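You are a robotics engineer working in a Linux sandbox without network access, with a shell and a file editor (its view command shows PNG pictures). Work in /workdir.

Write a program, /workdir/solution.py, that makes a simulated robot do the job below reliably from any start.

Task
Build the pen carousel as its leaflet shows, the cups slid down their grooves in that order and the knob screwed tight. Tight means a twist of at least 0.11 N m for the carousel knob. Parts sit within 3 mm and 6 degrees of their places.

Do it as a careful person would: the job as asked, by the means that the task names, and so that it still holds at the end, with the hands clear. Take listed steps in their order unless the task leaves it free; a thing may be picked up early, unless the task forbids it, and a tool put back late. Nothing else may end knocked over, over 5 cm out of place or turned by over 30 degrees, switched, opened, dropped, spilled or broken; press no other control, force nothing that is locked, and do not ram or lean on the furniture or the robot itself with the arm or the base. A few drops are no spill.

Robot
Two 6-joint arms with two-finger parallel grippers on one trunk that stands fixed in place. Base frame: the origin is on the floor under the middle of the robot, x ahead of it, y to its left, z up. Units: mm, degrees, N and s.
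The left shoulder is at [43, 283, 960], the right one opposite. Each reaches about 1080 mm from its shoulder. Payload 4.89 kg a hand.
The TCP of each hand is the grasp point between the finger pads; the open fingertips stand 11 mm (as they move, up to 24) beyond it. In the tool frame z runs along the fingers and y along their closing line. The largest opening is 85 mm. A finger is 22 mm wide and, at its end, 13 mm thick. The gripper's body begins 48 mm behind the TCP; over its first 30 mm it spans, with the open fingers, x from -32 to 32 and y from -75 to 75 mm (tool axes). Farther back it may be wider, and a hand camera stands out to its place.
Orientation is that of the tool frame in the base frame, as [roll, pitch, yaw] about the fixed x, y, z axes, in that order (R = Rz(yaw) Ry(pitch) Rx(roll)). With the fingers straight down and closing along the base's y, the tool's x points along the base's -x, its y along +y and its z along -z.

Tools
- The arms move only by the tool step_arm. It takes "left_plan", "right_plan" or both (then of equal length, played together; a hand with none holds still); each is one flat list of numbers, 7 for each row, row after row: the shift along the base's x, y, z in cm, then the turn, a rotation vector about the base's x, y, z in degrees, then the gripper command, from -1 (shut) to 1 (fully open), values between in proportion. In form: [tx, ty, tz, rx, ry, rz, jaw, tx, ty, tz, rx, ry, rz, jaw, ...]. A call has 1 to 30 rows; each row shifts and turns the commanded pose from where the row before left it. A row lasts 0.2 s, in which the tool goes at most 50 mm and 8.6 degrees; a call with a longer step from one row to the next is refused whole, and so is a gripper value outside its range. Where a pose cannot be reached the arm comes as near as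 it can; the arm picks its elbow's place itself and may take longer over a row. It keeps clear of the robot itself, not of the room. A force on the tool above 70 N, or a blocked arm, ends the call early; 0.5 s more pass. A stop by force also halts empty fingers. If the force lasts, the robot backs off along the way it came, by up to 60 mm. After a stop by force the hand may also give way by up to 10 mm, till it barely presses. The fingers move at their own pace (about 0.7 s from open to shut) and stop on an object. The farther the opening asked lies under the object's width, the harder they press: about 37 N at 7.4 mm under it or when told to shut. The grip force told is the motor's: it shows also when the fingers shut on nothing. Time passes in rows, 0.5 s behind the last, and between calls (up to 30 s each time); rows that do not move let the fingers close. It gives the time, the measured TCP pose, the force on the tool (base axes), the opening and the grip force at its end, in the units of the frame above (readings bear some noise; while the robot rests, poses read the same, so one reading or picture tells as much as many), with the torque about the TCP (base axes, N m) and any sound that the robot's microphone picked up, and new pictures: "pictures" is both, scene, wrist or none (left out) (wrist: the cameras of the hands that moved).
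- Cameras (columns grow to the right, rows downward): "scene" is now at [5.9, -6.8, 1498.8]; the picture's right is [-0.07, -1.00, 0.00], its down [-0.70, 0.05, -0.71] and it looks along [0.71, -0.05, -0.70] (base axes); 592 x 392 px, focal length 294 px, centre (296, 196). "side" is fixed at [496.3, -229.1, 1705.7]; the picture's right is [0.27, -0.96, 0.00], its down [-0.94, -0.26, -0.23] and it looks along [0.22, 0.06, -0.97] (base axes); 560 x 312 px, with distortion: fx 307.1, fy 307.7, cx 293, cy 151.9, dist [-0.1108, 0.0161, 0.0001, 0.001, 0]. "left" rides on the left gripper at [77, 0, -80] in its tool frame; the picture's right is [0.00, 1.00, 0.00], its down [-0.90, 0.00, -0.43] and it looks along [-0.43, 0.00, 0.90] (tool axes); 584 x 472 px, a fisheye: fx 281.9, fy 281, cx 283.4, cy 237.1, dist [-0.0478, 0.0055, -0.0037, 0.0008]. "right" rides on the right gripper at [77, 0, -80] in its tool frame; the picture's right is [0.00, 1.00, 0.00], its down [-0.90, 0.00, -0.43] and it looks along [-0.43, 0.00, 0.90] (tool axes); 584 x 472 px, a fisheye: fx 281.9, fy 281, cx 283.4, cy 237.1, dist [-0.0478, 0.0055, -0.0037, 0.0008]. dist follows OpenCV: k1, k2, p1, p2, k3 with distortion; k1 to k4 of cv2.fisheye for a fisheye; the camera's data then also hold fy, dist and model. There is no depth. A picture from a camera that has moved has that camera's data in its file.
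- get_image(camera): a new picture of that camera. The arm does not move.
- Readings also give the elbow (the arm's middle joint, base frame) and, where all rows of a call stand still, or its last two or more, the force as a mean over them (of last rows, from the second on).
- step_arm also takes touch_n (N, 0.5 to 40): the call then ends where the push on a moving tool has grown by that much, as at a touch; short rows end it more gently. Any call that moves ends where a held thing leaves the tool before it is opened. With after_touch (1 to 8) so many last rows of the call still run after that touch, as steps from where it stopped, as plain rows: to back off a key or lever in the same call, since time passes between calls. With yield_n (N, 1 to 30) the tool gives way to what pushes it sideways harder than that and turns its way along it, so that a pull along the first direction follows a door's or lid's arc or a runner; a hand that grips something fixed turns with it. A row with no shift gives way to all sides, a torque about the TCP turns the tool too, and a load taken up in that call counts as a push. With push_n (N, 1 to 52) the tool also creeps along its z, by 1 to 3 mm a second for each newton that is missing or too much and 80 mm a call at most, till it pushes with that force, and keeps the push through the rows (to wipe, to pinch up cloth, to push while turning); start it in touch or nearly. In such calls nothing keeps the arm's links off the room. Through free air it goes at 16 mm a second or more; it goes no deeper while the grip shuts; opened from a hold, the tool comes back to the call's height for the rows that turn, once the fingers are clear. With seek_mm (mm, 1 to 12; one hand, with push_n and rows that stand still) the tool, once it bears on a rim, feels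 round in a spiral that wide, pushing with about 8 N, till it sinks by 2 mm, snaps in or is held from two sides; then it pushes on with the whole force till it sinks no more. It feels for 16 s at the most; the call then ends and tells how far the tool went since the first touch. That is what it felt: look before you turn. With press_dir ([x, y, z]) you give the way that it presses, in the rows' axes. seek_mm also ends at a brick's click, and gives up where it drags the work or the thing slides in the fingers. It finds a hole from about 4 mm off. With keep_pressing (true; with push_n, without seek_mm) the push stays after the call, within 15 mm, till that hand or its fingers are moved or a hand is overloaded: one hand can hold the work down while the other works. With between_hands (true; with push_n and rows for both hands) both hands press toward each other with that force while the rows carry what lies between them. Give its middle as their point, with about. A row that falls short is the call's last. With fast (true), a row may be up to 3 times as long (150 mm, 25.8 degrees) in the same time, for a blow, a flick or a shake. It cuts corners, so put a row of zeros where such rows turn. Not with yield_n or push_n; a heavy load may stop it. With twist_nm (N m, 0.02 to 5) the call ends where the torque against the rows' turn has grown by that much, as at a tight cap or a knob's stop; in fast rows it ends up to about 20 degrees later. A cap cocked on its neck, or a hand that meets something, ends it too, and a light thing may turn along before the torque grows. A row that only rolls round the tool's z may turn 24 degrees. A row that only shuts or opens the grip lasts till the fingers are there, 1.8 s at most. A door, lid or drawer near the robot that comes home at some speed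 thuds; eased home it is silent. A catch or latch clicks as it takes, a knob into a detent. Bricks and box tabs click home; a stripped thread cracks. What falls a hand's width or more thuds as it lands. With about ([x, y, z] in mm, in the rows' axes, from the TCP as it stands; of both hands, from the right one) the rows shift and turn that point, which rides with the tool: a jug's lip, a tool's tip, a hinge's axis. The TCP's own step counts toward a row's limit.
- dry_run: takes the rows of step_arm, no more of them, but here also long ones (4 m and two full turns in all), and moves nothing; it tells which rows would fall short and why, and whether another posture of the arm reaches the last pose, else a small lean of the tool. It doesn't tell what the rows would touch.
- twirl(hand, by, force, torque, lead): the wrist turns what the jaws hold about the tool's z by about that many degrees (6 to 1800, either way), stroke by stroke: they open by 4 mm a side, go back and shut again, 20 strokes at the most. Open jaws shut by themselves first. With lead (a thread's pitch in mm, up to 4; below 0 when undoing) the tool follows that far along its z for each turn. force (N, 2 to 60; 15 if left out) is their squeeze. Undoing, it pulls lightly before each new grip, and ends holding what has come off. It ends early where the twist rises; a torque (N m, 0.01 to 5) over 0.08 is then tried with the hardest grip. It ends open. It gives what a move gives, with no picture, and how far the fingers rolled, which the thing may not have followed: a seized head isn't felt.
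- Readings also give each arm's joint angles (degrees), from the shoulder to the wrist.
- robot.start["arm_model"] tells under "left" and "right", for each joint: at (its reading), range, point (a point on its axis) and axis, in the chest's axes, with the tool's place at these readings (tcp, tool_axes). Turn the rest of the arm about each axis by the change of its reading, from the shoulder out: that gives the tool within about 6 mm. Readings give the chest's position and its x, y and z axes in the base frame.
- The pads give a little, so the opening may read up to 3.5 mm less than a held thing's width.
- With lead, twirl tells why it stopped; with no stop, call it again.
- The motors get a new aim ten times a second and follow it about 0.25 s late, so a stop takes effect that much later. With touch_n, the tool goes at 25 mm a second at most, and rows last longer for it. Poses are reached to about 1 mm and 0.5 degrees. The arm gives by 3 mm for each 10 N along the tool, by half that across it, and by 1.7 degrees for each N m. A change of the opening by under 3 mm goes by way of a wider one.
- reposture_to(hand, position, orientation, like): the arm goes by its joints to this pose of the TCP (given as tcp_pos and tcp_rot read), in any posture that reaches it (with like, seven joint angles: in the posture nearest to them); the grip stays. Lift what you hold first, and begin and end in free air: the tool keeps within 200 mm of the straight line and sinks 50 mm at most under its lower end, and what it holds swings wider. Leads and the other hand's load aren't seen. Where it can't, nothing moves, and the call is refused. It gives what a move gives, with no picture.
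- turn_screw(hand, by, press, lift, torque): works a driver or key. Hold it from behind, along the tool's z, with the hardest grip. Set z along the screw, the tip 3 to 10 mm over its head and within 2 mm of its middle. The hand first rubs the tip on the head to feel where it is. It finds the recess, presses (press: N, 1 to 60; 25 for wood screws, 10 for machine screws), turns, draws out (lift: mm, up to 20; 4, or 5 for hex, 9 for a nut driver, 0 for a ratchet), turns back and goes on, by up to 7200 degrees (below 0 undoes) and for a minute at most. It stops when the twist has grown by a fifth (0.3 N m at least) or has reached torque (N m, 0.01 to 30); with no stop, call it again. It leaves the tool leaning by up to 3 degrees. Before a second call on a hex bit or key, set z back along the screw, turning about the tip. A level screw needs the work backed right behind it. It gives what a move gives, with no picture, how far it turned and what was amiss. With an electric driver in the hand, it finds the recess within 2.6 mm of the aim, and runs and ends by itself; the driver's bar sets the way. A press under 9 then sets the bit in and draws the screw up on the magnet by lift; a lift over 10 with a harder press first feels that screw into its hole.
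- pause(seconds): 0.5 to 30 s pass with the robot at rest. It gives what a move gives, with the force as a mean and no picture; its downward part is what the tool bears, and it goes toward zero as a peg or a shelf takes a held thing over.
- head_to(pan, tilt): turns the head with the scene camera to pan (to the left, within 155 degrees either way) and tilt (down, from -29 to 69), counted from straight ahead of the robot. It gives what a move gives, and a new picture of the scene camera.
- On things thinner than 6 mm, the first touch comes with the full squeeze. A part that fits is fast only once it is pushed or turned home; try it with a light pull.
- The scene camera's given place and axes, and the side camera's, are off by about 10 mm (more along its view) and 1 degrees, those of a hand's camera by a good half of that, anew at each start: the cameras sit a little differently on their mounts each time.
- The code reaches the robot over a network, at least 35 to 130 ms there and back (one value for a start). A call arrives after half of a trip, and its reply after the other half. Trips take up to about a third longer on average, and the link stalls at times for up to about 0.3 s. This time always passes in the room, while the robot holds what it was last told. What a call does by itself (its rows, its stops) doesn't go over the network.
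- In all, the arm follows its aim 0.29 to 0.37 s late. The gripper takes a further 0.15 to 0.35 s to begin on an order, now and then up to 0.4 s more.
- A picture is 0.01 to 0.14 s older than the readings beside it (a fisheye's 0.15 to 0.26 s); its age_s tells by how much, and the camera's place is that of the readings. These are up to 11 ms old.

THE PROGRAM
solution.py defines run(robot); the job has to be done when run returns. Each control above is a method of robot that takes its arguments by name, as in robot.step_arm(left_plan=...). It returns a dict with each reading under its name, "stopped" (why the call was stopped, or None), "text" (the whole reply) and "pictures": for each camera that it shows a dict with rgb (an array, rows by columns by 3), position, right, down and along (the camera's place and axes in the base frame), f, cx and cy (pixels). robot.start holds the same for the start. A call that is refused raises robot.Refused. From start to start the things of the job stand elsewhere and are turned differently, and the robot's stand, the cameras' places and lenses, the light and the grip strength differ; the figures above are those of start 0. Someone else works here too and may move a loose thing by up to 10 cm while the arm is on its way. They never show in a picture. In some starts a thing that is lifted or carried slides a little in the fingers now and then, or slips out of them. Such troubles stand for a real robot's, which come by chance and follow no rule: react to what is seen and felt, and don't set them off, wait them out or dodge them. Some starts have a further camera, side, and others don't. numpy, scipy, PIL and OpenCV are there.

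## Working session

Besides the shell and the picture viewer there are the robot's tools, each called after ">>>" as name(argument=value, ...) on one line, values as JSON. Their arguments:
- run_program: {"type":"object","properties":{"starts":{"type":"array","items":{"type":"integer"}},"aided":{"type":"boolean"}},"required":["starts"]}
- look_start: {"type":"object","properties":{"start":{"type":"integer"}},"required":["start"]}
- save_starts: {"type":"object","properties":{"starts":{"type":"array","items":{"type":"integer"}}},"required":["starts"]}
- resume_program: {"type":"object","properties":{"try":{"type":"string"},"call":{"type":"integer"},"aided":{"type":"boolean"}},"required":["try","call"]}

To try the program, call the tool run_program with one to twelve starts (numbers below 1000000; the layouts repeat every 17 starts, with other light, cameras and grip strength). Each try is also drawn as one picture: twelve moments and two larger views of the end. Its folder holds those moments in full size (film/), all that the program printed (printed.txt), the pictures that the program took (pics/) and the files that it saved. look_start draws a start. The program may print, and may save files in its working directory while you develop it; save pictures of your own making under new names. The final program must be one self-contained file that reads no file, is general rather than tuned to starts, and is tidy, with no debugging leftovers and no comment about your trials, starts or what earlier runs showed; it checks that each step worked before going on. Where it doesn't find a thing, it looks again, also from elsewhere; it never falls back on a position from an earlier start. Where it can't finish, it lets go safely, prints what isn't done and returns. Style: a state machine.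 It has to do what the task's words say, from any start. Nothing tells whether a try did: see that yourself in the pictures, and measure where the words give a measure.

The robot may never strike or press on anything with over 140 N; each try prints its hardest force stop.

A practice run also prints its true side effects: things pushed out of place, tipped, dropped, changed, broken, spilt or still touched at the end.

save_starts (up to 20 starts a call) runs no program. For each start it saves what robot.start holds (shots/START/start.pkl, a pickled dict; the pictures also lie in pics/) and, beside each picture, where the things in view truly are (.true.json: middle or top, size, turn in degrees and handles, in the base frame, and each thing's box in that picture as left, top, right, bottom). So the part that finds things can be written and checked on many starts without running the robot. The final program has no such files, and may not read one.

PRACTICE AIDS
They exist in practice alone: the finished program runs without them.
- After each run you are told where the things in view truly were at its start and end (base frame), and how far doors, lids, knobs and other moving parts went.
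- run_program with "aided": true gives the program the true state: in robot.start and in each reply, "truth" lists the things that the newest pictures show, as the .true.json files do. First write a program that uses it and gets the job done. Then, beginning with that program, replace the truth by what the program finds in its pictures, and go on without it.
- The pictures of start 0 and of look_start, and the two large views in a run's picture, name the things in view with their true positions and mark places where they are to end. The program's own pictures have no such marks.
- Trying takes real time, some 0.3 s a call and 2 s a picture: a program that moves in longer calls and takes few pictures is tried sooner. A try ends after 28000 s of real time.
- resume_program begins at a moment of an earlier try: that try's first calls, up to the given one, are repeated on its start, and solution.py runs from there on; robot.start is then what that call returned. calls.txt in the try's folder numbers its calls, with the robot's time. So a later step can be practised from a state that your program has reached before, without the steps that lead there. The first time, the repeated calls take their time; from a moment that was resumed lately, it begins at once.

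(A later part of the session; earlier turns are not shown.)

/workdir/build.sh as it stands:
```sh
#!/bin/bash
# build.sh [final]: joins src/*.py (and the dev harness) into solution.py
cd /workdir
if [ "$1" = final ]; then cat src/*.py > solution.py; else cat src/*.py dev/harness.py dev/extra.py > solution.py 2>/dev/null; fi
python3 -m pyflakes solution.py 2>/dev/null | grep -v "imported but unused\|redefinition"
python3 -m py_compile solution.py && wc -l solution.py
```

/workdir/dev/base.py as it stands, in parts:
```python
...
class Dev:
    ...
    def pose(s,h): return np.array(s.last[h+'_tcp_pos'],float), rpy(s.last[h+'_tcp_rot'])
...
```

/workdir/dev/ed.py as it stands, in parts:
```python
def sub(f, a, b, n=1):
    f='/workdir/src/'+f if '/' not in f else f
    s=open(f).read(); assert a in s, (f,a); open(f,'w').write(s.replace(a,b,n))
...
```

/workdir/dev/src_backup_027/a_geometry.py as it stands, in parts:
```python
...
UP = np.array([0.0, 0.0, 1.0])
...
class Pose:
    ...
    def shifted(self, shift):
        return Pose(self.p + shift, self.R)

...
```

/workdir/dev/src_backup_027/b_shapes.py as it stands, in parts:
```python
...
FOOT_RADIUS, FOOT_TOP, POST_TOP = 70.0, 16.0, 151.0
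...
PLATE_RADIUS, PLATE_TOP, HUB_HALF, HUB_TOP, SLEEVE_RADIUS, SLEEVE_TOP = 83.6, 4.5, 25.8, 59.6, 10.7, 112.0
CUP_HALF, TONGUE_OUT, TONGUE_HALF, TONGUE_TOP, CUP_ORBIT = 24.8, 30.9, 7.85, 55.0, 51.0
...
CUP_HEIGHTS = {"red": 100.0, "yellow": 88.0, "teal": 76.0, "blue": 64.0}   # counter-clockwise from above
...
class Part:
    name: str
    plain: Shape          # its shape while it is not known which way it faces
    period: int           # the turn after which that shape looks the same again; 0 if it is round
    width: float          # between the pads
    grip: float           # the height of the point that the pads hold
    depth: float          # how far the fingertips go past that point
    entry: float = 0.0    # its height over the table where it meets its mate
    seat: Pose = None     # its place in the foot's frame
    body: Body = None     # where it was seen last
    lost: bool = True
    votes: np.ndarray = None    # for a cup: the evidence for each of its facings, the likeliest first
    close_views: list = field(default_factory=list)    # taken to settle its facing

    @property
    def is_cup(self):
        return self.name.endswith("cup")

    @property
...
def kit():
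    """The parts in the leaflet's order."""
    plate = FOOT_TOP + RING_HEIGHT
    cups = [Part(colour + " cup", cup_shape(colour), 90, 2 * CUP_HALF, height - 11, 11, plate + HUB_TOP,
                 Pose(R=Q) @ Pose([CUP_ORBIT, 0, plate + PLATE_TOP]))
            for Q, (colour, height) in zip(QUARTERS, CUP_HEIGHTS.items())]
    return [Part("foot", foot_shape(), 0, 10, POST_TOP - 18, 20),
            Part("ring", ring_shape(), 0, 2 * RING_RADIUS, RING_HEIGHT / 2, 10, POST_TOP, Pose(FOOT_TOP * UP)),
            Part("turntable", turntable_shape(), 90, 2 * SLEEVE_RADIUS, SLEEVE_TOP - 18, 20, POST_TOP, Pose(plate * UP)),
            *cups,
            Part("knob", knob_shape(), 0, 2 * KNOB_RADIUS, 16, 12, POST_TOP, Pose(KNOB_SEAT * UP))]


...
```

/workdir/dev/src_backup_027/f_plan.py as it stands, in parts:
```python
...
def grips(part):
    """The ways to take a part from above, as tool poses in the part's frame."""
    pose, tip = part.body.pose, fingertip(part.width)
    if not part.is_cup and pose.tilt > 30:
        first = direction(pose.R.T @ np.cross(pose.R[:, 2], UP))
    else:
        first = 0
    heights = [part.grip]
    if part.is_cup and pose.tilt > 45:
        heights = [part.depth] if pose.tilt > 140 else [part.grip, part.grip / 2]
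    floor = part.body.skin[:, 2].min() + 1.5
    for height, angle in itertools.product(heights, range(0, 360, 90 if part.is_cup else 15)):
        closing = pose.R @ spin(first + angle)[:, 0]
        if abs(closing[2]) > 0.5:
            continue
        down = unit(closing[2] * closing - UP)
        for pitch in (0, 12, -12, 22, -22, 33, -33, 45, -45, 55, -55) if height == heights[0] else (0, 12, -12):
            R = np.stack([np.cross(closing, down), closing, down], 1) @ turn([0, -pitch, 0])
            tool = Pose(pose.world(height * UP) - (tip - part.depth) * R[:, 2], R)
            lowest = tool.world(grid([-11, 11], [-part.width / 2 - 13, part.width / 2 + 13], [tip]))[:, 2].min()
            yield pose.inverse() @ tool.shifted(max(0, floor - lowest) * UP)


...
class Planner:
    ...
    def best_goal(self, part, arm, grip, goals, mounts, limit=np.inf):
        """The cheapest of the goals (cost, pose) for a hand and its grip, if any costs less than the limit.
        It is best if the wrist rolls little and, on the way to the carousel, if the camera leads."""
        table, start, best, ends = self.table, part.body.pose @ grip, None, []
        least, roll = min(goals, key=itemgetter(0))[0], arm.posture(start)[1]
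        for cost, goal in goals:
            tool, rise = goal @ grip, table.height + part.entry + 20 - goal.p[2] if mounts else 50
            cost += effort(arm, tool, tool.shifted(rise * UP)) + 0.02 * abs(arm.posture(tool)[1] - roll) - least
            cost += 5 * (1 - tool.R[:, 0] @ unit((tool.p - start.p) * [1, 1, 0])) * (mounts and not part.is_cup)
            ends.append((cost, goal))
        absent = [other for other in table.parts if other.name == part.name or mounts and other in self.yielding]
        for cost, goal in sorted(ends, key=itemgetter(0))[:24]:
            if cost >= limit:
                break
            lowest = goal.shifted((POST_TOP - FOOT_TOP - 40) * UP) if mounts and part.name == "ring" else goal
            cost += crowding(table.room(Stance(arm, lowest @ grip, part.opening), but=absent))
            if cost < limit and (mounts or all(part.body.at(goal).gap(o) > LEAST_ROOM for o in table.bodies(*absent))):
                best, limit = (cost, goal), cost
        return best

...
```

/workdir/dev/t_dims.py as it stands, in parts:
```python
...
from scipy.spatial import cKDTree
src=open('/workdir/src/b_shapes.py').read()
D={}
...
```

```bash
cd /workdir; PYTHONPATH=dev python3 - <<'E'
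from ed import *
sub('b_shapes.py', '''    seat: Pose = None     # its place in the foot's frame
''', '''    seat: Pose = None     # its place in the foot's frame
    glide: float = 0.0    # how far it may slide down to its seat by itself
''')
sub('b_shapes.py', '''2 * CUP_HALF, height - 11, 11, plate + HUB_TOP,
                 Pose(R=Q) @ Pose([CUP_ORBIT, 0, plate + PLATE_TOP]))''', '''2 * CUP_HALF, height - 19, 11, plate + HUB_TOP,
                 Pose(R=Q) @ Pose([CUP_ORBIT, 0, plate + PLATE_TOP]), 8)''')
sub('b_shapes.py', '''POST_TOP, Pose(FOOT_TOP * UP)),''', '''POST_TOP, Pose(FOOT_TOP * UP), 95),''')
sub('f_plan.py', '''        heights = [part.depth] if pose.tilt > 140 else [part.grip, part.grip / 2]''',
 '''        near_rim = CUP_HEIGHTS[part.colour] - part.depth
        heights = [part.depth] if pose.tilt > 140 else [near_rim, near_rim / 2]''')
sub('f_plan.py', '''            lowest = goal.shifted((POST_TOP - FOOT_TOP - 40) * UP) if mounts and part.name == "ring" else goal
''', '''            lowest = goal.shifted(mounts * part.glide * UP)
''')
E
cat dev/mocks.sh; grep -n "grip\b" dev/mock.py | head; (FAST=1 dev/mocks.sh fdeep 5 0 0 0 1 2 3 4 5 6 7 8 9 10 11 12 13 14 15 16) 2>&1 | tail -20 | cut -c1-200
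```

```text
#!/bin/bash
# mocks.sh NAME SEED SLIP MOVE layouts...
n=$1; seed=$2; slip=$3; move=$4; shift 4; rm -rf /workdir/runs/${n}_start*
printf "%s\n" "$@" | xargs -P 2 -I{} python3 /workdir/dev/mock.py $n {} $seed $slip $move > /dev/null
84:    def grip(s,h,w):
102:            s.grip(h,(row[6]+1)*42.5); d=np.r_[row[:3]*10,row[3:6]]; m=int(np.linalg.norm(d[:3])/(.5 if touch_n else 8))+1; s.t+=.2
117:                if rng.random()<BIG and s.held[1] not in('ring','foot','knob') and s.held[2].p[2]<s.P[s.held[1]].grip+15 and s.B[s.held[1]].skin[:,2].min()>Z+22 and s.B[s.held[1]].pose.tilt<20 and s.free(s.held[1],s.B[s.held[1]].pose.shifted(-20*UP),1):
```

```bash
cd /workdir; for d in runs/fdeep_start*; do echo $d $(tail -1 $d/trace.txt) $(grep -c "mounts=False" $d/trace.txt) $(grep -E "^(choose|mate|carry|take|slide|approach|Not done|COLL|HIT)" $d/trace.txt | head -3); done; sed -n 60,175p dev/mock.py | cut -c1-260
```

```text
runs/fdeep_start100 RESULT ok 3
runs/fdeep_start101 RESULT ok 0
runs/fdeep_start85 RESULT ok 1
runs/fdeep_start86 RESULT ok 0
runs/fdeep_start87 RESULT ok 1
runs/fdeep_start88 RESULT ok 1
runs/fdeep_start89 RESULT ok 0
runs/fdeep_start90 RESULT ok 0
runs/fdeep_start91 RESULT ok 1
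runs/fdeep_start92 RESULT ok 0
runs/fdeep_start93 RESULT ok 1
runs/fdeep_start94 RESULT ok 0
runs/fdeep_start95 RESULT ok 1
runs/fdeep_start96 RESULT ok 0
runs/fdeep_start97 RESULT ok 1
runs/fdeep_start98 RESULT ok 0
runs/fdeep_start99 RESULT ok 0
        for k,b in {**s.B,**s.other}.items():
            if k not in mine and hand.gap(b)<-1: return 'hand-'+k
        if n:
            b=s.B[n]; g=s.mate(n)
            if b.skin[:,2].min()<Z-.2: return 'rest'
            if g and b.pose.p[2]<g.p[2]-.1: return 'rest'
            for k,o in {**s.B,**s.other}.items():
                if k not in mine and not (g and k in ['foot']+s.on) and b.gap(o)<-.1: return ('rest' if k in('foot','turntable') and b.pose.tilt<5 else n+'-'+k)
    def free(s,n,pose,gap):
        b=s.B[n].at(pose); mine=s.group(n); cs=[s.B[k].at(pose@s.B[n].pose.inverse()@s.B[k].pose) for k in mine]
        return all(c.gap(o)>gap for c in cs for k,o in {**s.B,**s.other}.items() if k not in mine)
    def drop(s):
        n=s.held[1]; s.held=None; b=s.B[n]; g=s.mate(n); height=b.skin[:,2].min()-Z
        if g and (b.pose.p[2]<Z+s.P[n].entry or 'cup' not in n): b.pose=b.pose if n in s.on else g; s.on+=[n]*(n not in s.on); return
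        for k in range(300):
            R=b.pose.upright if b.pose.tilt<25 else b.pose.R
            if height<15 and b.pose.tilt>25:
                R=turn(np.degrees(np.cross(R[:,np.abs(R[2]).argmax()]*np.sign(R[2,np.abs(R[2]).argmax()]),UP)))@R
            if height>15 and n not in('foot','turntable','ring'):
                R=spin(rng.uniform(0,360))@turn([0,rng.choice([0,90,90,180]),0])@QUARTERS[rng.integers(4) if 'cup' in n else 0]
            p=resting(s.P[n].plain,b.pose.world(s.P[n].plain.middle)+rng.normal(size=3)*(k*.5+height*.2*(n!='foot')),R,Z)
            if s.free(n,p,0) and 570<p.p[0]<960 and -500<p.p[1]<240: break
        s.place(n,p)
        if height>3: s.note(n,'fell',round(height),'to',p.p.round(),'tilt',round(p.tilt))
    def grip(s,h,w):
        if w==s.jaw[h]: return
        s.jaw[h]=w; t=s.tool[h]
        if s.held and s.held[0]==h:
            if w>s.w[h]: s.drop(); s.w[h]=w
            return
        pad=grid(np.linspace(-10,10,11),np.arange(-s.w[h]/2,s.w[h]/2,.25),fingertip(w+20)-np.arange(3.5,36,1.5)) if w<s.w[h] else None
        for n,b in list(s.B.items())[::-1] if pad is not None else []:
            if np.linalg.norm(b.middle-t.p)>b.shape.radius+50: continue
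            y=pad[Shape(LOOKS[n][0]).distance(b.pose.local(t.world(pad)))<0,1]
            if len(y) and np.ptp(y)>w:
                if n in s.on and n!='knob': s.on.remove(n)
                s.place(n,b.pose.shifted(-t.R[:,1]*(y.max()+y.min())/2)); s.w[h]=np.ptp(y); s.held=(h,n,t.inverse()@b.pose); return
        s.w[h]=w
    def step_arm(s,left_plan=None,right_plan=None,touch_n=None,**k):
        h='left' if left_plan else 'right'; rows=np.reshape(left_plan or right_plan,(-1,7)); s.t+=1
        if len(rows)>30 or np.linalg.norm(rows[:,:3],axis=1).max()>5 or np.linalg.norm(rows[:,3:6],axis=1).max()>8.6 or np.abs(rows[:,6]).max()>1: s.note('REFUSED'); raise s.Refused('bad rows')
        for row in rows:
            s.grip(h,(row[6]+1)*42.5); d=np.r_[row[:3]*10,row[3:6]]; m=int(np.linalg.norm(d[:3])/(.5 if touch_n else 8))+1; s.t+=.2
            for _ in range(m):
                old=s.tool[h]; s.tool[h]=old.nudged(d/m); mine=s.held and s.held[0]==h
                if mine: s.place(s.held[1],s.tool[h]@s.held[2])
                why=s.blocked(h) if d.any() else None
                if why and not (d[2]>0 and not d[:2].round(1).any()):
                    s.tool[h]=old
                    if mine: s.place(s.held[1],old@s.held[2])
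                    if why!='rest' or not touch_n: s.note('touch' if touch_n else 'COLLISION',why,old.p.round())
                    return s.reply('the force on the tool changed by as much as was asked' if touch_n else 'force')
            sp,roll=s.A[h].posture(s.tool[h])[:2]
            if sp<0 or abs(roll)>178: s.note('UNREACHABLE',round(sp),round(roll))
            if mine and np.linalg.norm(d[:3])>10:
                if rng.random()<SLIP/15: s.drop(); s.w[h]=0; return s.reply('the held thing left the tool')
                if rng.random()<SLIP/8 and s.held[1] not in('ring','foot'): s.held=(h,s.held[1],s.held[2].nudged(rng.normal(size=6)*[1.5*(s.held[1]!='turntable'),0,1.5,0,1.5,0])); s.note('slide')
                if rng.random()<BIG and s.held[1] not in('ring','foot','knob') and s.held[2].p[2]<s.P[s.held[1]].grip+15 and s.B[s.held[1]].skin[:,2].min()>Z+22 and s.B[s.held[1]].pose.tilt<20 and s.free(s.held[1],s.B[s.held[1]].pose.shifted(-20*UP),1):
                    s.held=(h,s.held[1],s.tool[h].inverse()@s.B[s.held[1]].pose.shifted(-rng.uniform(12,17)*UP)); s.note('big slide',s.held[1])
            if not touch_n and rng.random()<s.moves:
                near=[n for n,b in s.B.items() if n not in s.on and not(s.held and s.held[1]==n) and d[2]<-10 and np.hypot(*(b.pose.p-s.tool[h].p)[:2])<60 and s.tool[h].p[2]>b.skin[:,2].max()+80]
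                for n in near[:1]:
                    for _ in range(100):
                        p=s.B[n].pose.nudged(np.r_[spin(rng.uniform(0,360))[:,0]*rng.uniform(50,95),0,0,rng.uniform(-30,30)])
                        if s.free(n,p,12) and 590<p.p[0]<940 and -460<p.p[1]<210: s.place(n,p); s.note('moved',n,p.p.round()); s.moves*=.5; break
        return s.reply()
    def twirl(s,hand,by,lead,**k):
        s.t+=50
        if s.held: s.drop()
        b=s.B['knob']; s.w[hand]=s.jaw[hand]=47
        if 'knob' not in s.on: return s.reply()
        dz=min(by/360*lead,b.pose.p[2]-Z-138); b.pose=b.pose.shifted(-dz*UP); s.tool[hand]=s.tool[hand].shifted(-dz*UP); s.tight=b.pose.p[2]<Z+138.01
        return s.reply('the twist at the wrist rose to the torque asked for' if s.tight else None)
    def get_image(s,camera):
        L=s.start['pictures'][camera]; H,W=L['rgb'].shape[:2]; cam=s.tool[camera]@s.mount[camera]
        if camera not in s.rays:
            u=(grid(np.arange(H*2)/2-.25,np.arange(W*2)/2-.25)-[L['cy'],L['cx']])/[L['fy'],L['f']]; d=np.hypot(*u.T)+1e-9; a=np.linspace(0,1.6,500)
            th=np.interp(d,a*np.polyval([*L['dist'][::-1],1],a*a),a); s.rays[camera]=np.c_[u[:,1]/d*np.sin(th),u[:,0]/d*np.sin(th),np.cos(th)].astype(np.float32)
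        rays=s.rays[camera]@cam.R.T.astype(np.float32); im=np.full((len(rays),3),125,np.float32); zb=np.where(rays[:,2]<0,(Z-cam.p[2])/np.minimum(rays[:,2],-1e-6),1e9)+.3; truth=[]
        V=View(L,s.tool[camera],Mount(s.mount[camera]),85,Z); index=np.arange(H*W*4).reshape(H*2,W*2)
        things=[(n,b.pose,*LOOKS[n]) for n,b in s.B.items()]+[('',s.tool[camera],gripper_shape(round(s.w[camera])).solids[4:],(45,45,45))]
        for n,pose,solids,colour in things:
            for so in solids:
                px=V.pixels(pose.world(so.skin)); lo=np.clip(px.min(0)*2-8,0,None).astype(int); hi=np.clip(px.max(0)*2+8,0,None).astype(int); I=index[lo[1]:hi[1],lo[0]:hi[0]].ravel()
                if not len(I): continue
                o=pose.local(cam.p); d=rays[I]@pose.R.astype(np.float32); den=d@so.planes[:,:3].T.astype(np.float32); t=-(so.planes[:,:3]@o+so.planes[:,3]).astype(np.float32)/np.where(den==0,1e-9,den)
                tin=np.where(den<0,t,-1e9); k=tin.argmax(1); tin=tin.max(1); hit=(tin<np.where(den>=0,t,1e9).min(1))&(tin>0)&(tin<zb[I])
                nl=so.planes[k[hit],:3]; f=(.72+.3*(nl@pose.R.T)@unit([.45,.25,1]))*texture(n,o+d[hit]*tin[hit,None],nl); zb[I[hit]]=tin[hit]; im[I[hit]]=f[:,None]*colour
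            if n: truth.append(dict(name=TRUE_NAMES[n],centre=pose.world([-3*('cup' in n),0,s.P[n].plain.middle[2]]).round(1),yaw=direction(pose.R[:,0]),tilt=round(pose.tilt)))
        im=cv2.GaussianBlur(cv2.resize(im.reshape(H*2,W*2,3),(W,H),interpolation=cv2.INTER_AREA),(0,0),.5)+rng.normal(size=(H,W,3))*1.2
        return dict(text='',stopped=None,truth=truth,pictures={camera:dict(L,rgb=im.clip(0,255).astype(np.uint8))})
m=Mock(); Recorder.dump=(lambda s,n,kw,r:(s.truth.update({t['name']:dict(t,n=s.n) for t in r.get('truth') or []}),setattr(s,'t',r.get('time',s.t)))) if not os.environ.get('KEEP') else Recorder.dump
if os.environ.get('FAST'):
    Mock.get_image=lambda s,camera:dict(text='',stopped=None,pictures={camera:s.start['pictures'][camera]})
    def tp(s,part):
        if part is s.base and s.built:
            if len(s.built)==1: return Pose(m.B['foot'].pose.p,part.body.pose.R)
            b=m.B[s.built[2].name].pose if len(s.built)>2 else m.B['turntable'].pose
            return Pose(m.B['foot'].pose.p,b.R if len(s.built)>2 else min((b.R@Q for Q in QUARTERS),key=lambda R:np.abs(R-part.body.pose.R).sum()))
        return m.B[part.name].pose
    def vote(s,part,views):
        if part.is_cup: part.votes=np.r_[2,np.zeros(7)]; part.body=Body(part.plain+tongue_shape(part.colour),part.body.pose)
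    def locate(s,part,views,*a,**k): s.put(part,tp(s,part),views); return True
    def track(s,part,views,*a,**k):
        p=tp(s,part); part.lost=np.linalg.norm(p.p-part.body.pose.p)>12
        if not part.lost: part.body=part.body.at(p)
        return not part.lost
    def measure(s,view): s.load=s.load.at(m.tool[s.name].inverse()@tp(REC['job'].table,REC['job'].table.held)); return True
    Table.vote,Table.locate,Table.track,Table.review,Arm.measure_load=vote,locate,track,lambda *a:None,measure
    Table.calibrate=lambda s,v,mo:[s.locate(p,v) for p in s.parts]
    Table.seated=lambda s,part,v:m.B[part.name].pose if part.name in m.on else None
if os.environ.get('STOP'):
    import code; Job.recover=lambda s:(exec(open(os.environ['STOP']).read(),globals(),) ,sys.exit())
if os.environ.get('AT'):
    _ch=Job.choose
    def choose(s):
```

```bash
cd /workdir; ./build.sh
```

```text
2028 solution.py
```

>>> run_program(starts=[173,174,175,176,177,178,179,180,181,182,183,184])

```text
start 173: the program ran to its end; ended at 685 s after 286 calls; force stops 0; side effects: none; picture: runs/029_start173/film.png
truly, at the start (base frame, mm): carousel foot middle [730.0, -60.0, 805.0], turned -90.0 degrees; bearing ring middle [650.0, 61.0, 734.0], turned -102.0 degrees; carousel turntable middle [794.0, 136.0, 786.0], turned -87.0 degrees; red pen cup middle [745.0, -306.0, 780.0], turned 29.0 degrees; yellow pen cup middle [736.0, -196.0, 774.0], turned -98.0 degrees; teal pen cup middle [848.0, -152.0, 768.0], turned -11.0 degrees; blue pen cup middle [647.0, -297.0, 762.0], turned -112.0 degrees; carousel knob middle [850.0, -27.0, 743.0], turned -13.0 degrees; teal washi tape roll middle [670.0, 300.0, 742.0], turned -90.0 degrees; yellow washi tape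 roll middle [780.0, 305.0, 737.0], turned -90.0 degrees; tape stand middle [710.0, 430.0, 761.0], turned -90.0 degrees
truly, at the end (base frame, mm): carousel foot middle [730.0, -60.0, 805.0], turned -90.0 degrees; bearing ring middle [730.0, -61.0, 750.0], turned -95.0 degrees; carousel turntable middle [731.0, -60.0, 811.0], turned -91.0 degrees; red pen cup middle [732.0, -12.0, 810.0], turned 89.0 degrees; yellow pen cup middle [683.0, -60.0, 804.0], turned 179.0 degrees; teal pen cup middle [730.0, -108.0, 798.0], turned -91.0 degrees; blue pen cup middle [780.0, -61.0, 792.0], turned -1.0 degrees; carousel knob middle [730.0, -60.0, 881.0], turned -40.0 degrees; tape spindle middle [730.0, 570.0, 783.0], turned -90.0 degrees; tape stand middle [710.0, 430.0, 761.0], turned -90.0 degrees; teal washi tape roll middle [670.0, 300.0, 742.0], turned -90.0 degrees
built 7 t 684.9

start 174: the program ran to its end; ended at 661 s after 288 calls; force stops 0; side effects: none; picture: runs/029_start174/film.png
truly, at the start (base frame, mm): carousel foot middle [709.0, -62.0, 805.0], turned -86.0 degrees; bearing ring middle [892.0, -99.0, 734.0], turned 97.0 degrees; carousel turntable middle [751.0, 125.0, 786.0], turned -95.0 degrees; red pen cup middle [665.0, -233.0, 780.0], turned 69.0 degrees; yellow pen cup middle [764.0, -247.0, 774.0], turned -77.0 degrees; teal pen cup middle [834.0, -352.0, 768.0], turned 75.0 degrees; blue pen cup middle [856.0, -186.0, 762.0], turned 7.0 degrees; carousel knob middle [878.0, 86.0, 743.0], turned 51.0 degrees; teal washi tape roll middle [670.0, 300.0, 742.0], turned -90.0 degrees; yellow washi tape roll middle [780.0, 305.0, 737.0], turned -90.0 degrees
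truly, at the end (base frame, mm): carousel foot middle [709.0, -62.0, 805.0], turned -86.0 degrees; bearing ring middle [709.0, -62.0, 750.0], turned 58.0 degrees; carousel turntable middle [709.0, -62.0, 811.0], turned -106.0 degrees; red pen cup middle [722.0, -15.0, 810.0], turned 74.0 degrees; yellow pen cup middle [662.0, -47.0, 804.0], turned 163.0 degrees; teal pen cup middle [695.0, -108.0, 798.0], turned -106.0 degrees; blue pen cup middle [755.0, -75.0, 792.0], turned -17.0 degrees; carousel knob middle [709.0, -62.0, 881.0], turned 177.0 degrees; tape spindle middle [730.0, 570.0, 783.0], turned -90.0 degrees; tape stand middle [710.0, 430.0, 761.0], turned -90.0 degrees; teal washi tape roll middle [670.0, 300.0, 742.0], turned -90.0 degrees
built 7 t 661.0

start 175: the program ran to its end; ended at 685 s after 299 calls; force stops 0; side effects: none; picture: runs/029_start175/film.png
truly, at the start (base frame, mm): carousel foot middle [765.0, -78.0, 805.0], turned -105.0 degrees; bearing ring middle [619.0, 23.0, 734.0], turned 37.0 degrees; carousel turntable middle [782.0, 121.0, 786.0], turned -98.0 degrees; red pen cup middle [791.0, -388.0, 780.0], turned 141.0 degrees; yellow pen cup middle [898.0, -248.0, 774.0], turned 34.0 degrees; teal pen cup middle [790.0, -264.0, 768.0], turned -155.0 degrees; blue pen cup middle [683.0, -212.0, 762.0], turned 177.0 degrees; carousel knob middle [592.0, 219.0, 743.0], turned 59.0 degrees; teal washi tape roll middle [670.0, 300.0, 742.0], turned -90.0 degrees; yellow washi tape roll middle [780.0, 305.0, 737.0], turned -90.0 degrees; tape stand middle [710.0, 430.0, 761.0], turned -90.0 degrees; pink washi tape roll middle [860.0, 390.0, 737.0], turned -90.0 degrees; tape spindle middle [730.0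, 570.0, 783.0], turned -90.0 degrees; blue washi tape roll middle [860.0, 475.0, 740.0], turned -90.0 degrees
truly, at the end (base frame, mm): carousel foot middle [765.0, -78.0, 805.0], turned -105.0 degrees; bearing ring middle [765.0, -78.0, 750.0], turned 45.0 degrees; carousel turntable middle [765.0, -78.0, 811.0], turned -119.0 degrees; red pen cup middle [788.0, -35.0, 810.0], turned 61.0 degrees; yellow pen cup middle [722.0, -55.0, 804.0], turned 151.0 degrees; teal pen cup middle [741.0, -121.0, 798.0], turned -118.0 degrees; blue pen cup middle [807.0, -101.0, 792.0], turned -29.0 degrees; carousel knob middle [765.0, -78.0, 881.0], turned 33.0 degrees; tape spindle middle [730.0, 570.0, 783.0], turned -90.0 degrees; tape stand middle [710.0, 430.0, 761.0], turned -90.0 degrees; teal washi tape roll middle [670.0, 300.0, 742.0], turned -90.0 degrees
built 7 t 685.1

start 176: the program ran to its end; ended at 715 s after 332 calls; force stops 0; side effects: none; picture: runs/029_start176/film.png
truly, at the start (base frame, mm): carousel foot middle [842.0, -115.0, 805.0], turned -90.0 degrees; bearing ring middle [726.0, 42.0, 734.0], turned 86.0 degrees; carousel turntable middle [918.0, 68.0, 786.0], turned -85.0 degrees; red pen cup middle [791.0, -374.0, 780.0], turned 133.0 degrees; yellow pen cup middle [712.0, -117.0, 774.0], turned -172.0 degrees; teal pen cup middle [895.0, -256.0, 768.0], turned -159.0 degrees; blue pen cup middle [800.0, -253.0, 762.0], turned -111.0 degrees; carousel knob middle [797.0, 118.0, 743.0], turned 96.0 degrees; teal washi tape roll middle [770.0, 250.0, 742.0], turned -90.0 degrees; tape stand middle [810.0, 380.0, 761.0], turned -90.0 degrees; yellow washi tape roll middle [880.0, 255.0, 737.0], turned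 -90.0 degrees; tape spindle middle [830.0, 520.0, 783.0], turned -90.0 degrees; pink washi tape roll middle [960.0, 340.0, 737.0], turned -90.0 degrees; blue washi tape roll middle [960.0, 425.0, 740.0], turned -90.0 degrees; spindle cap middle [950.0, 510.0, 739.0], turned -90.0 degrees; tape stand leaflet middle [1139.0, 380.0, 863.0], turned -90.0 degrees
truly, at the end (base frame, mm): carousel foot middle [826.0, -143.0, 805.0], turned -93.0 degrees; bearing ring middle [827.0, -142.0, 750.0], turned 70.0 degrees; carousel turntable middle [826.0, -142.0, 811.0], turned -72.0 degrees; red pen cup middle [811.0, -96.0, 810.0], turned 108.0 degrees; yellow pen cup middle [780.0, -157.0, 804.0], turned -162.0 degrees; teal pen cup middle [841.0, -188.0, 798.0], turned -71.0 degrees; blue pen cup middle [872.0, -127.0, 792.0], turned 17.0 degrees; carousel knob middle [826.0, -143.0, 881.0], turned 86.0 degrees
built 7 t 714.7

start 177: the program ran to its end; ended at 717 s after 289 calls; force stops 0; side effects: none; picture: runs/029_start177/film.png
truly, at the start (base frame, mm): carousel foot middle [742.0, -74.0, 805.0], turned -91.0 degrees; bearing ring middle [849.0, -10.0, 734.0], turned 91.0 degrees; carousel turntable middle [795.0, 143.0, 786.0], turned 64.0 degrees; red pen cup middle [823.0, -341.0, 780.0], turned -112.0 degrees; yellow pen cup middle [718.0, -216.0, 774.0], turned -9.0 degrees; teal pen cup middle [889.0, -159.0, 768.0], turned 133.0 degrees; blue pen cup middle [612.0, -5.0, 762.0], turned 83.0 degrees; carousel knob middle [641.0, 213.0, 743.0], turned -39.0 degrees; teal washi tape roll middle [670.0, 300.0, 742.0], turned -90.0 degrees; yellow washi tape roll middle [780.0, 305.0, 737.0], turned -90.0 degrees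; tape stand middle [710.0, 430.0, 761.0], turned -90.0 degrees; pink washi tape roll middle [860.0, 390.0, 737.0], turned -90.0 degrees; tape spindle middle [730.0, 570.0, 783.0], turned -90.0 degrees; blue washi tape roll middle [860.0, 475.0, 740.0], turned -90.0 degrees
truly, at the end (base frame, mm): carousel foot middle [742.0, -74.0, 805.0], turned -94.0 degrees; bearing ring middle [741.0, -74.0, 750.0], turned 83.0 degrees; carousel turntable middle [742.0, -74.0, 811.0], turned 44.0 degrees; red pen cup middle [775.0, -110.0, 810.0], turned -47.0 degrees; yellow pen cup middle [776.0, -41.0, 804.0], turned 44.0 degrees; teal pen cup middle [709.0, -40.0, 798.0], turned 134.0 degrees; blue pen cup middle [707.0, -108.0, 792.0], turned -137.0 degrees; carousel knob middle [742.0, -74.0, 881.0], turned 31.0 degrees; tape spindle middle [730.0, 570.0, 783.0], turned -90.0 degrees; tape stand middle [710.0, 430.0, 761.0], turned -90.0 degrees; teal washi tape roll middle [670.0, 300.0, 742.0], turned -90.0 degrees
built 7 t 716.6

start 178: the program ran to its end; ended at 720 s after 295 calls; force stops 0; side effects: none; picture: runs/029_start178/film.png
truly, at the start (base frame, mm): carousel foot middle [839.0, -122.0, 805.0], turned 56.0 degrees; bearing ring middle [636.0, -56.0, 734.0], turned 85.0 degrees; carousel turntable middle [842.0, 130.0, 786.0], turned -180.0 degrees; red pen cup middle [800.0, -280.0, 780.0], turned -41.0 degrees; yellow pen cup middle [664.0, -208.0, 774.0], turned -49.0 degrees; teal pen cup middle [900.0, -453.0, 768.0], turned 68.0 degrees; blue pen cup middle [744.0, -418.0, 762.0], turned -102.0 degrees; carousel knob middle [625.0, 51.0, 743.0], turned 110.0 degrees; teal washi tape roll middle [670.0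, 250.0, 742.0], turned -90.0 degrees; yellow washi tape roll middle [780.0, 255.0, 737.0], turned -90.0 degrees; tape stand middle [710.0, 380.0, 761.0], turned -90.0 degrees
truly, at the end (base frame, mm): carousel foot middle [827.0, -127.0, 805.0], turned 41.0 degrees; bearing ring middle [827.0, -127.0, 750.0], turned 74.0 degrees; carousel turntable middle [828.0, -127.0, 811.0], turned 16.0 degrees; red pen cup middle [841.0, -173.0, 810.0], turned -74.0 degrees; yellow pen cup middle [874.0, -114.0, 804.0], turned 16.0 degrees; teal pen cup middle [814.0, -81.0, 798.0], turned 106.0 degrees; blue pen cup middle [781.0, -140.0, 792.0], turned -164.0 degrees; carousel knob middle [827.0, -127.0, 881.0], turned 174.0 degrees; tape spindle middle [730.0, 520.0, 783.0], turned -90.0 degrees; tape stand middle [710.0, 380.0, 761.0], turned -90.0 degrees
built 7 t 720.3

start 179: the program ran to its end; ended at 664 s after 300 calls; force stops 0; side effects: none; picture: runs/029_start179/film.png
truly, at the start (base frame, mm): carousel foot middle [749.0, -46.0, 805.0], turned -80.0 degrees; bearing ring middle [628.0, 76.0, 734.0], turned -78.0 degrees; carousel turntable middle [798.0, 149.0, 786.0], turned -96.0 degrees; red pen cup middle [881.0, -9.0, 780.0], turned -48.0 degrees; yellow pen cup middle [787.0, -333.0, 774.0], turned 29.0 degrees; teal pen cup middle [655.0, -261.0, 768.0], turned -99.0 degrees; blue pen cup middle [835.0, -217.0, 762.0], turned 79.0 degrees; carousel knob middle [665.0, 211.0, 743.0], turned -113.0 degrees; teal washi tape roll middle [670.0, 300.0, 742.0], turned -90.0 degrees; yellow washi tape roll middle [780.0, 305.0, 737.0], turned -90.0 degrees; tape stand middle [710.0, 430.0, 761.0], turned -90.0 degrees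; pink washi tape roll middle [860.0, 390.0, 737.0], turned -90.0 degrees; blue washi tape roll middle [860.0, 475.0, 740.0], turned -90.0 degrees; tape spindle middle [730.0, 570.0, 783.0], turned -90.0 degrees; tape stand leaflet middle [1039.0, 430.0, 863.0], turned -90.0 degrees
truly, at the end (base frame, mm): carousel foot middle [749.0, -46.0, 805.0], turned -80.0 degrees; bearing ring middle [749.0, -46.0, 750.0], turned -105.0 degrees; carousel turntable middle [749.0, -45.0, 811.0], turned -118.0 degrees; red pen cup middle [792.0, -67.0, 810.0], turned -28.0 degrees; yellow pen cup middle [771.0, -3.0, 804.0], turned 62.0 degrees; teal pen cup middle [706.0, -23.0, 798.0], turned 152.0 degrees; blue pen cup middle [726.0, -88.0, 792.0], turned -117.0 degrees; carousel knob middle [749.0, -46.0, 881.0], turned -125.0 degrees; tape spindle middle [730.0, 570.0, 783.0], turned -90.0 degrees; tape stand middle [710.0, 430.0, 761.0], turned -90.0 degrees; teal washi tape roll middle [670.0, 300.0, 742.0], turned -90.0 degrees
built 7 t 664.2

start 180: the program ran to its end; ended at 758 s after 340 calls; force stops 0; side effects: none; picture: runs/029_start180/film.png
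truly, at the start (base frame, mm): carousel foot middle [845.0, -143.0, 805.0], turned -67.0 degrees; bearing ring middle [637.0, 21.0, 734.0], turned 153.0 degrees; carousel turntable middle [782.0, 84.0, 786.0], turned -74.0 degrees; red pen cup middle [837.0, -307.0, 780.0], turned -60.0 degrees; yellow pen cup middle [627.0, 129.0, 774.0], turned 10.0 degrees; teal pen cup middle [674.0, -198.0, 768.0], turned 72.0 degrees; blue pen cup middle [691.0, -302.0, 762.0], turned 156.0 degrees; carousel knob middle [640.0, 223.0, 743.0], turned -158.0 degrees; teal washi tape roll middle [670.0, 300.0, 742.0], turned -90.0 degrees; yellow washi tape roll middle [780.0, 305.0, 737.0], turned -90.0 degrees; tape stand middle [710.0, 430.0, 761.0], turned -90.0 degrees; pink washi tape roll middle [860.0, 390.0, 737.0], turned -90.0 degrees; tape spindle middle [730.0, 570.0, 783.0], turned -90.0 degrees; blue washi tape roll middle [860.0, 475.0, 740.0], turned -90.0 degrees
truly, at the end (base frame, mm): carousel foot middle [828.0, -140.0, 805.0], turned -73.0 degrees; bearing ring middle [828.0, -140.0, 750.0], turned 142.0 degrees; carousel turntable middle [828.0, -140.0, 811.0], turned -97.0 degrees; red pen cup middle [834.0, -92.0, 810.0], turned 84.0 degrees; yellow pen cup middle [781.0, -134.0, 804.0], turned 173.0 degrees; teal pen cup middle [823.0, -188.0, 798.0], turned -97.0 degrees; blue pen cup middle [877.0, -146.0, 792.0], turned -7.0 degrees; carousel knob middle [828.0, -140.0, 881.0], turned 167.0 degrees; tape spindle middle [730.0, 570.0, 783.0], turned -90.0 degrees; tape stand middle [710.0, 430.0, 761.0], turned -90.0 degrees; teal washi tape roll middle [670.0, 300.0, 742.0], turned -90.0 degrees
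built 7 t 757.5

start 181: the program ran to its end; ended at 691 s after 289 calls; force stops 0; side effects: none; picture: runs/029_start181/film.png
truly, at the start (base frame, mm): carousel foot middle [662.0, -70.0, 805.0], turned 33.0 degrees; bearing ring middle [717.0, -249.0, 734.0], turned -177.0 degrees; carousel turntable middle [813.0, 151.0, 786.0], turned -158.0 degrees; red pen cup middle [829.0, -117.0, 780.0], turned -110.0 degrees; yellow pen cup middle [903.0, -224.0, 774.0], turned 104.0 degrees; teal pen cup middle [805.0, -310.0, 768.0], turned -131.0 degrees; blue pen cup middle [641.0, -254.0, 762.0], turned 120.0 degrees; carousel knob middle [665.0, 179.0, 743.0], turned -122.0 degrees; teal washi tape roll middle [670.0, 300.0, 742.0], turned -90.0 degrees; yellow washi tape roll middle [780.0, 305.0, 737.0], turned -90.0 degrees; tape stand middle [710.0, 430.0, 761.0], turned -90.0 degrees
truly, at the end (base frame, mm): carousel foot middle [662.0, -70.0, 805.0], turned 33.0 degrees; bearing ring middle [662.0, -70.0, 750.0], turned 149.0 degrees; carousel turntable middle [662.0, -70.0, 811.0], turned 180.0 degrees; red pen cup middle [662.0, -118.0, 810.0], turned -90.0 degrees; yellow pen cup middle [710.0, -70.0, 804.0], turned 0.0 degrees; teal pen cup middle [662.0, -22.0, 798.0], turned 90.0 degrees; blue pen cup middle [614.0, -70.0, 792.0], turned 180.0 degrees; carousel knob middle [662.0, -70.0, 881.0], turned 4.0 degrees; tape spindle middle [730.0, 570.0, 783.0], turned -90.0 degrees; tape stand middle [710.0, 430.0, 761.0], turned -90.0 degrees; teal washi tape roll middle [670.0, 300.0, 742.0], turned -90.0 degrees
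built 7 t 690.6

start 182: the program ran to its end; ended at 808 s after 380 calls; force stops 0; side effects: none; picture: runs/029_start182/film.png
truly, at the start (base frame, mm): carousel foot middle [730.0, -60.0, 805.0], turned -90.0 degrees; bearing ring middle [906.0, -113.0, 734.0], turned -145.0 degrees; carousel turntable middle [841.0, 122.0, 786.0], turned -91.0 degrees; red pen cup middle [652.0, -367.0, 780.0], turned 61.0 degrees; yellow pen cup middle [660.0, -226.0, 774.0], turned -62.0 degrees; teal pen cup middle [855.0, -203.0, 768.0], turned -77.0 degrees; blue pen cup middle [737.0, -398.0, 762.0], turned 9.0 degrees; carousel knob middle [625.0, 6.0, 743.0], turned 180.0 degrees; teal washi tape roll middle [670.0, 300.0, 742.0], turned -90.0 degrees; yellow washi tape roll middle [780.0, 305.0, 737.0], turned -90.0 degrees; tape stand middle [710.0, 430.0, 761.0], turned -90.0 degrees; pink washi tape roll middle [860.0, 390.0, 737.0], turned -90.0 degrees; blue washi tape roll middle [860.0, 475.0, 740.0], turned -90.0 degrees
truly, at the end (base frame, mm): carousel foot middle [730.0, -60.0, 805.0], turned -92.0 degrees; bearing ring middle [730.0, -59.0, 750.0], turned -154.0 degrees; carousel turntable middle [730.0, -59.0, 811.0], turned -107.0 degrees; red pen cup middle [743.0, -13.0, 810.0], turned 73.0 degrees; yellow pen cup middle [683.0, -45.0, 804.0], turned 164.0 degrees; teal pen cup middle [715.0, -105.0, 798.0], turned -107.0 degrees; blue pen cup middle [776.0, -73.0, 792.0], turned -16.0 degrees; carousel knob middle [730.0, -60.0, 881.0], turned -71.0 degrees; tape spindle middle [730.0, 570.0, 783.0], turned -90.0 degrees; tape stand middle [710.0, 430.0, 761.0], turned -90.0 degrees; teal washi tape roll middle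 [670.0, 300.0, 742.0], turned -90.0 degrees
built 7 t 808.3

start 183: the program ran to its end; ended at 716 s after 301 calls; force stops 0; side effects: none; picture: runs/029_start183/film.png
truly, at the start (base frame, mm): carousel foot middle [790.0, -99.0, 805.0], turned 63.0 degrees; bearing ring middle [952.0, -19.0, 734.0], turned -2.0 degrees; carousel turntable middle [874.0, 106.0, 786.0], turned 177.0 degrees; red pen cup middle [851.0, -259.0, 780.0], turned 66.0 degrees; yellow pen cup middle [735.0, -391.0, 774.0], turned 110.0 degrees; teal pen cup middle [934.0, -356.0, 768.0], turned -83.0 degrees; blue pen cup middle [827.0, -346.0, 762.0], turned 80.0 degrees; carousel knob middle [738.0, 128.0, 743.0], turned 104.0 degrees; teal washi tape roll middle [720.0, 300.0, 742.0], turned -90.0 degrees
truly, at the end (base frame, mm): carousel foot middle [790.0, -99.0, 805.0], turned 63.0 degrees; bearing ring middle [790.0, -99.0, 750.0], turned -31.0 degrees; carousel turntable middle [790.0, -99.0, 811.0], turned 179.0 degrees; red pen cup middle [790.0, -50.0, 810.0], turned 90.0 degrees; yellow pen cup middle [742.0, -97.0, 804.0], turned 179.0 degrees; teal pen cup middle [789.0, -147.0, 798.0], turned -91.0 degrees; blue pen cup middle [839.0, -100.0, 792.0], turned -1.0 degrees; carousel knob middle [790.0, -99.0, 881.0], turned 91.0 degrees; tape spindle middle [780.0, 570.0, 783.0], turned -90.0 degrees; tape stand middle [760.0, 430.0, 761.0], turned -90.0 degrees
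built 7 t 715.7

start 184: the program ran to its end; ended at 740 s after 320 calls; force stops 0; side effects: none; picture: runs/029_start184/film.png
truly, at the start (base frame, mm): carousel foot middle [743.0, -62.0, 805.0], turned 2.0 degrees; bearing ring middle [665.0, 204.0, 734.0], turned -91.0 degrees; carousel turntable middle [815.0, 135.0, 786.0], turned -70.0 degrees; red pen cup middle [895.0, -30.0, 780.0], turned 17.0 degrees; yellow pen cup middle [737.0, -224.0, 774.0], turned 43.0 degrees; teal pen cup middle [878.0, -159.0, 768.0], turned -161.0 degrees; blue pen cup middle [721.0, -306.0, 762.0], turned -7.0 degrees; carousel knob middle [603.0, 41.0, 743.0], turned 115.0 degrees; teal washi tape roll middle [670.0, 300.0, 742.0], turned -90.0 degrees; yellow washi tape roll middle [780.0, 305.0, 737.0], turned -90.0 degrees; tape stand middle [710.0, 430.0, 761.0], turned -90.0 degrees
truly, at the end (base frame, mm): carousel foot middle [743.0, -62.0, 805.0], turned -6.0 degrees; bearing ring middle [743.0, -62.0, 750.0], turned -114.0 degrees; carousel turntable middle [743.0, -62.0, 811.0], turned -97.0 degrees; red pen cup middle [791.0, -69.0, 810.0], turned -8.0 degrees; yellow pen cup middle [749.0, -14.0, 804.0], turned 83.0 degrees; teal pen cup middle [694.0, -57.0, 798.0], turned 174.0 degrees; blue pen cup middle [737.0, -110.0, 792.0], turned -97.0 degrees; carousel knob middle [743.0, -62.0, 881.0], turned -171.0 degrees; tape spindle middle [730.0, 570.0, 783.0], turned -90.0 degrees; tape stand middle [710.0, 430.0, 761.0], turned -90.0 degrees; teal washi tape roll middle [670.0, 300.0, 742.0], turned -90.0 degrees
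built 7 t 740.3
```

```bash
cd /workdir; python3 dev/judge.py 029 | grep -v vantage | grep -v mounts=True | cut -c1-170; for d in runs/029_*; do awk '/slide .* blue cup/{f=1} f&&/depth/{print FILENAME, $0; exit}' $d/trace.txt | cut -c1-150; done; grep -h -A3 "twirl STOP" runs/029_start17[3-5]/trace.txt | cut -c1-200 | head
```

```text
== 029_start173 END t=685 calls 
   0 plan right knob mounts=False cost 33 lean 0->0 roll 117->127 from [850. -27. 730.] to [ 648. -200.  730.] cpu 6.7
   probes ring:8.0 turn:7.2 red:6.8 yell:6.4 teal:6.0 blue:6.6 knob:2.3 examine 0
== 029_start174 END t=661 calls 
   probes ring:6.3 turn:6.1 red:6.7 yell:6.3 teal:6.0 blue:5.5 knob:3.7 examine 2
== 029_start175 END t=685 calls 
   206 carry: the blue cup does not sit in the fingers as it did
   213 plan right blue cup mounts=False cost 7 lean 1->1 roll 144->146 from [ 689. -201.  819.] to [ 687. -237.  730.] cpu 0.4
   probes ring:7.8 turn:8.1 red:6.2 yell:6.9 teal:6.5 blue:6.9 knob:5.0 examine 0
== 029_start176 END t=715 calls 
   0 plan right foot mounts=False cost 21 lean 0->0 roll 48->49 from [ 842. -115.  730.] to [ 828. -140.  730.] cpu 1.3
   91 plan left yellow cup mounts=False cost 21 lean 0->0 roll -141->21 from [ 709. -117.  730.] to [735.  16. 730.] cpu 0.8
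   93 The yellow cup is not where it was.
   100 plan left yellow cup mounts=False cost 18 lean 0->0 roll -138->21 from [ 716. -168.  731.] to [732.  16. 730.] cpu 0.4
   probes ring:7.3 turn:7.6 red:5.9 yell:5.6 teal:7.7 blue:4.9 knob:5.5 examine 4
== 029_start177 END t=717 calls 
   71 The turntable is not where it was.
   probes ring:6.5 turn:7.2 red:6.5 yell:6.4 teal:7.0 blue:5.7 knob:2.2 examine 4
== 029_start178 END t=720 calls 
   0 plan right foot mounts=False cost 21 lean 0->0 roll 93->93 from [ 839. -122.  729.] to [ 828. -128.  729.] cpu 1.1
   probes ring:7.6 turn:7.7 red:7.1 yell:5.3 teal:5.9 blue:6.3 knob:2.1 examine 3
== 029_start179 END t=664 calls 
   0 plan right red cup mounts=False cost 52 lean 12->12 roll 24->89 from [883. -11. 730.] to [ 747. -224.  730.] cpu 2.3
   probes ring:6.9 turn:6.9 red:6.6 yell:6.0 teal:5.0 blue:5.4 knob:5.6 examine 1
== 029_start180 END t=758 calls 
   0 plan right foot mounts=False cost 21 lean 0->0 roll -86->-86 from [ 845. -143.  730.] to [ 828. -140.  730.] cpu 1.2
   130 carry: the red cup does not sit in the fingers as it did
   137 plan right red cup mounts=False cost 4 lean 0->0 roll -93->92 from [ 779. -256.  813.] to [ 816. -317.  730.] cpu 0.3
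   155 carry: the red cup does not sit in the fingers as it did
   162 plan right red cup mounts=False cost 1 lean 0->1 roll 74->66 from [828. -71. 817.] to [768.  31. 730.] cpu 0.4
   180 carry: stopped in row 2 (right hand): the held thing left the tool; the commanded pose is now the measured one
   185 seated red cup False [0.76 0.8 ] [ 0.02  0.12 -4.7   0.03 -0.44 -0.1 ]
   298 The knob is not where it was.
   probes ring:6.7 turn:7.0 red:7.1 yell:7.9 teal:6.8 blue:5.9 knob:6.1 examine 1
== 029_start181 END t=691 calls 
   probes ring:7.2 turn:8.1 red:5.7 yell:7.0 teal:5.6 blue:7.0 knob:2.2 examine 4
== 029_start182 END t=808 calls 
   54 carry: stopped in row 3 (right hand): the held thing left the tool; the commanded pose is now the measured one
   59 seated ring False [ 0.84 -1.  ] [-0.3   0.1  -5.91 -0.08 -0.17  0.  ]
   175 carry: the yellow cup does not sit in the fingers as it did
   181 plan right yellow cup mounts=False cost 9 lean 1->1 roll 146->157 from [663. -87. 817.] to [ 657. -223.  730.] cpu 0.4
   263 carry: the blue cup does not sit in the fingers as it did
   270 plan right blue cup mounts=False cost 7 lean 0->6 roll -30->-25 from [782. -73. 798.] to [ 891. -141.  730.] cpu 0.4
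   310 plan right knob mounts=False cost 67 lean 12->12 roll 152->102 from [625.   6. 730.] to [708. 100. 730.] cpu 9.6
   probes ring:7.7 turn:6.2 red:6.4 yell:6.3 teal:4.9 blue:7.0 knob:5.8 examine 2
== 029_start183 END t=716 calls 
   68 seated ring False [0.8  0.22] [-0.23  0.09  0.67  0.03 -0.27 -0.01]
   74 The turntable is not where it was.
   probes ring:7.0 turn:7.7 red:6.3 yell:7.4 teal:6.7 blue:5.6 knob:6.8 examine 7
== 029_start184 END t=740 calls 
   178 carry: the teal cup does not sit in the fingers as it did
   183 plan right teal cup mounts=False cost 0 lean 0->0 roll -9->-6 from [ 765. -197.  837.] to [ 813. -224.  730.] cpu 0.2
   185 set_down: something is in the way on the table
   189 plan right teal cup mounts=False cost 1 lean 0->0 roll -9->-33 from [ 814. -224.  742.] to [753. 124. 730.] cpu 0.2
   194 set_down: something is in the way on the table
   197 plan right teal cup mounts=False cost 1 lean 0->1 roll -31->-34 from [753. 123. 745.] to [681. 124. 730.] cpu 0.4
   199 set_down: something is in the way on the table
   202 plan right teal cup mounts=False cost 1 lean 1->1 roll -34->-37 from [683. 126. 743.] to [681. 196. 730.] cpu 0.4
   probes ring:7.4 turn:8.2 red:7.7 yell:5.2 teal:7.2 blue:6.0 knob:2.7 examine 1
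runs/029_start173/trace.txt    # 238 step_arm 8  [782.7, -60.7, 820.0] F [0.2, 0.1, -0.6] M [0.03, 0.0, 0.0] depth 50.5
runs/029_start174/trace.txt    # 234 step_arm 8  [756.9, -75.0, 820.9] F [0.9, -0.3, -0.4] M [-0.03, 0.0, 0.01] depth 47.8
runs/029_start175/trace.txt    # 249 step_arm 8  [809.7, -102.1, 819.0] F [-0.5, -0.2, -0.5] M [0.01, -0.02, -0.02] depth 50.0
runs/029_start176/trace.txt    # 285 step_arm 8  [874.3, -124.7, 821.4] F [-1.2, -2.0, 2.8] M [-0.13, 0.11, 0.09] depth 54.7
runs/029_start177/trace.txt    # 238 step_arm 8  [704.6, -113.0, 819.4] F [-0.6, -1.1, 2.7] M [0.12, 0.05, 0.02] depth 54.1
runs/029_start178/trace.txt    # 241 step_arm 8  [783.4, -152.4, 819.2] F [0.2, 1.0, 1.1] M [-0.03, 0.03, 0.06] depth 50.1
runs/029_start179/trace.txt    # 250 step_arm 8  [724.8, -90.5, 824.0] F [-1.0, -0.4, 5.0] M [0.04, 0.09, -0.01] depth 54.3
runs/029_start180/trace.txt    # 294 step_arm 8  [880.4, -141.5, 818.9] F [-0.3, 0.1, 0.0] M [0.07, -0.03, 0.01] depth 50.1
runs/029_start181/trace.txt    # 239 step_arm 8  [610.7, -70.3, 818.5] F [0.1, 0.3, -1.1] M [-0.02, 0.05, 0.02] depth 51.0
runs/029_start182/trace.txt    # 308 step_arm 8  [779.4, -72.5, 820.7] F [-1.3, -0.6, -0.3] M [0.0, -0.01, -0.02] depth 50.3
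runs/029_start183/trace.txt    # 253 step_arm 8  [842.1, -99.9, 820.6] F [-0.7, -1.0, -1.1] M [0.02, 0.02, -0.01] depth 50.4
runs/029_start184/trace.txt    # 267 step_arm 8  [742.0, -113.6, 818.9] F [0.8, -0.6, -0.6] M [-0.03, 0.02, 0.03] depth 50.4
```

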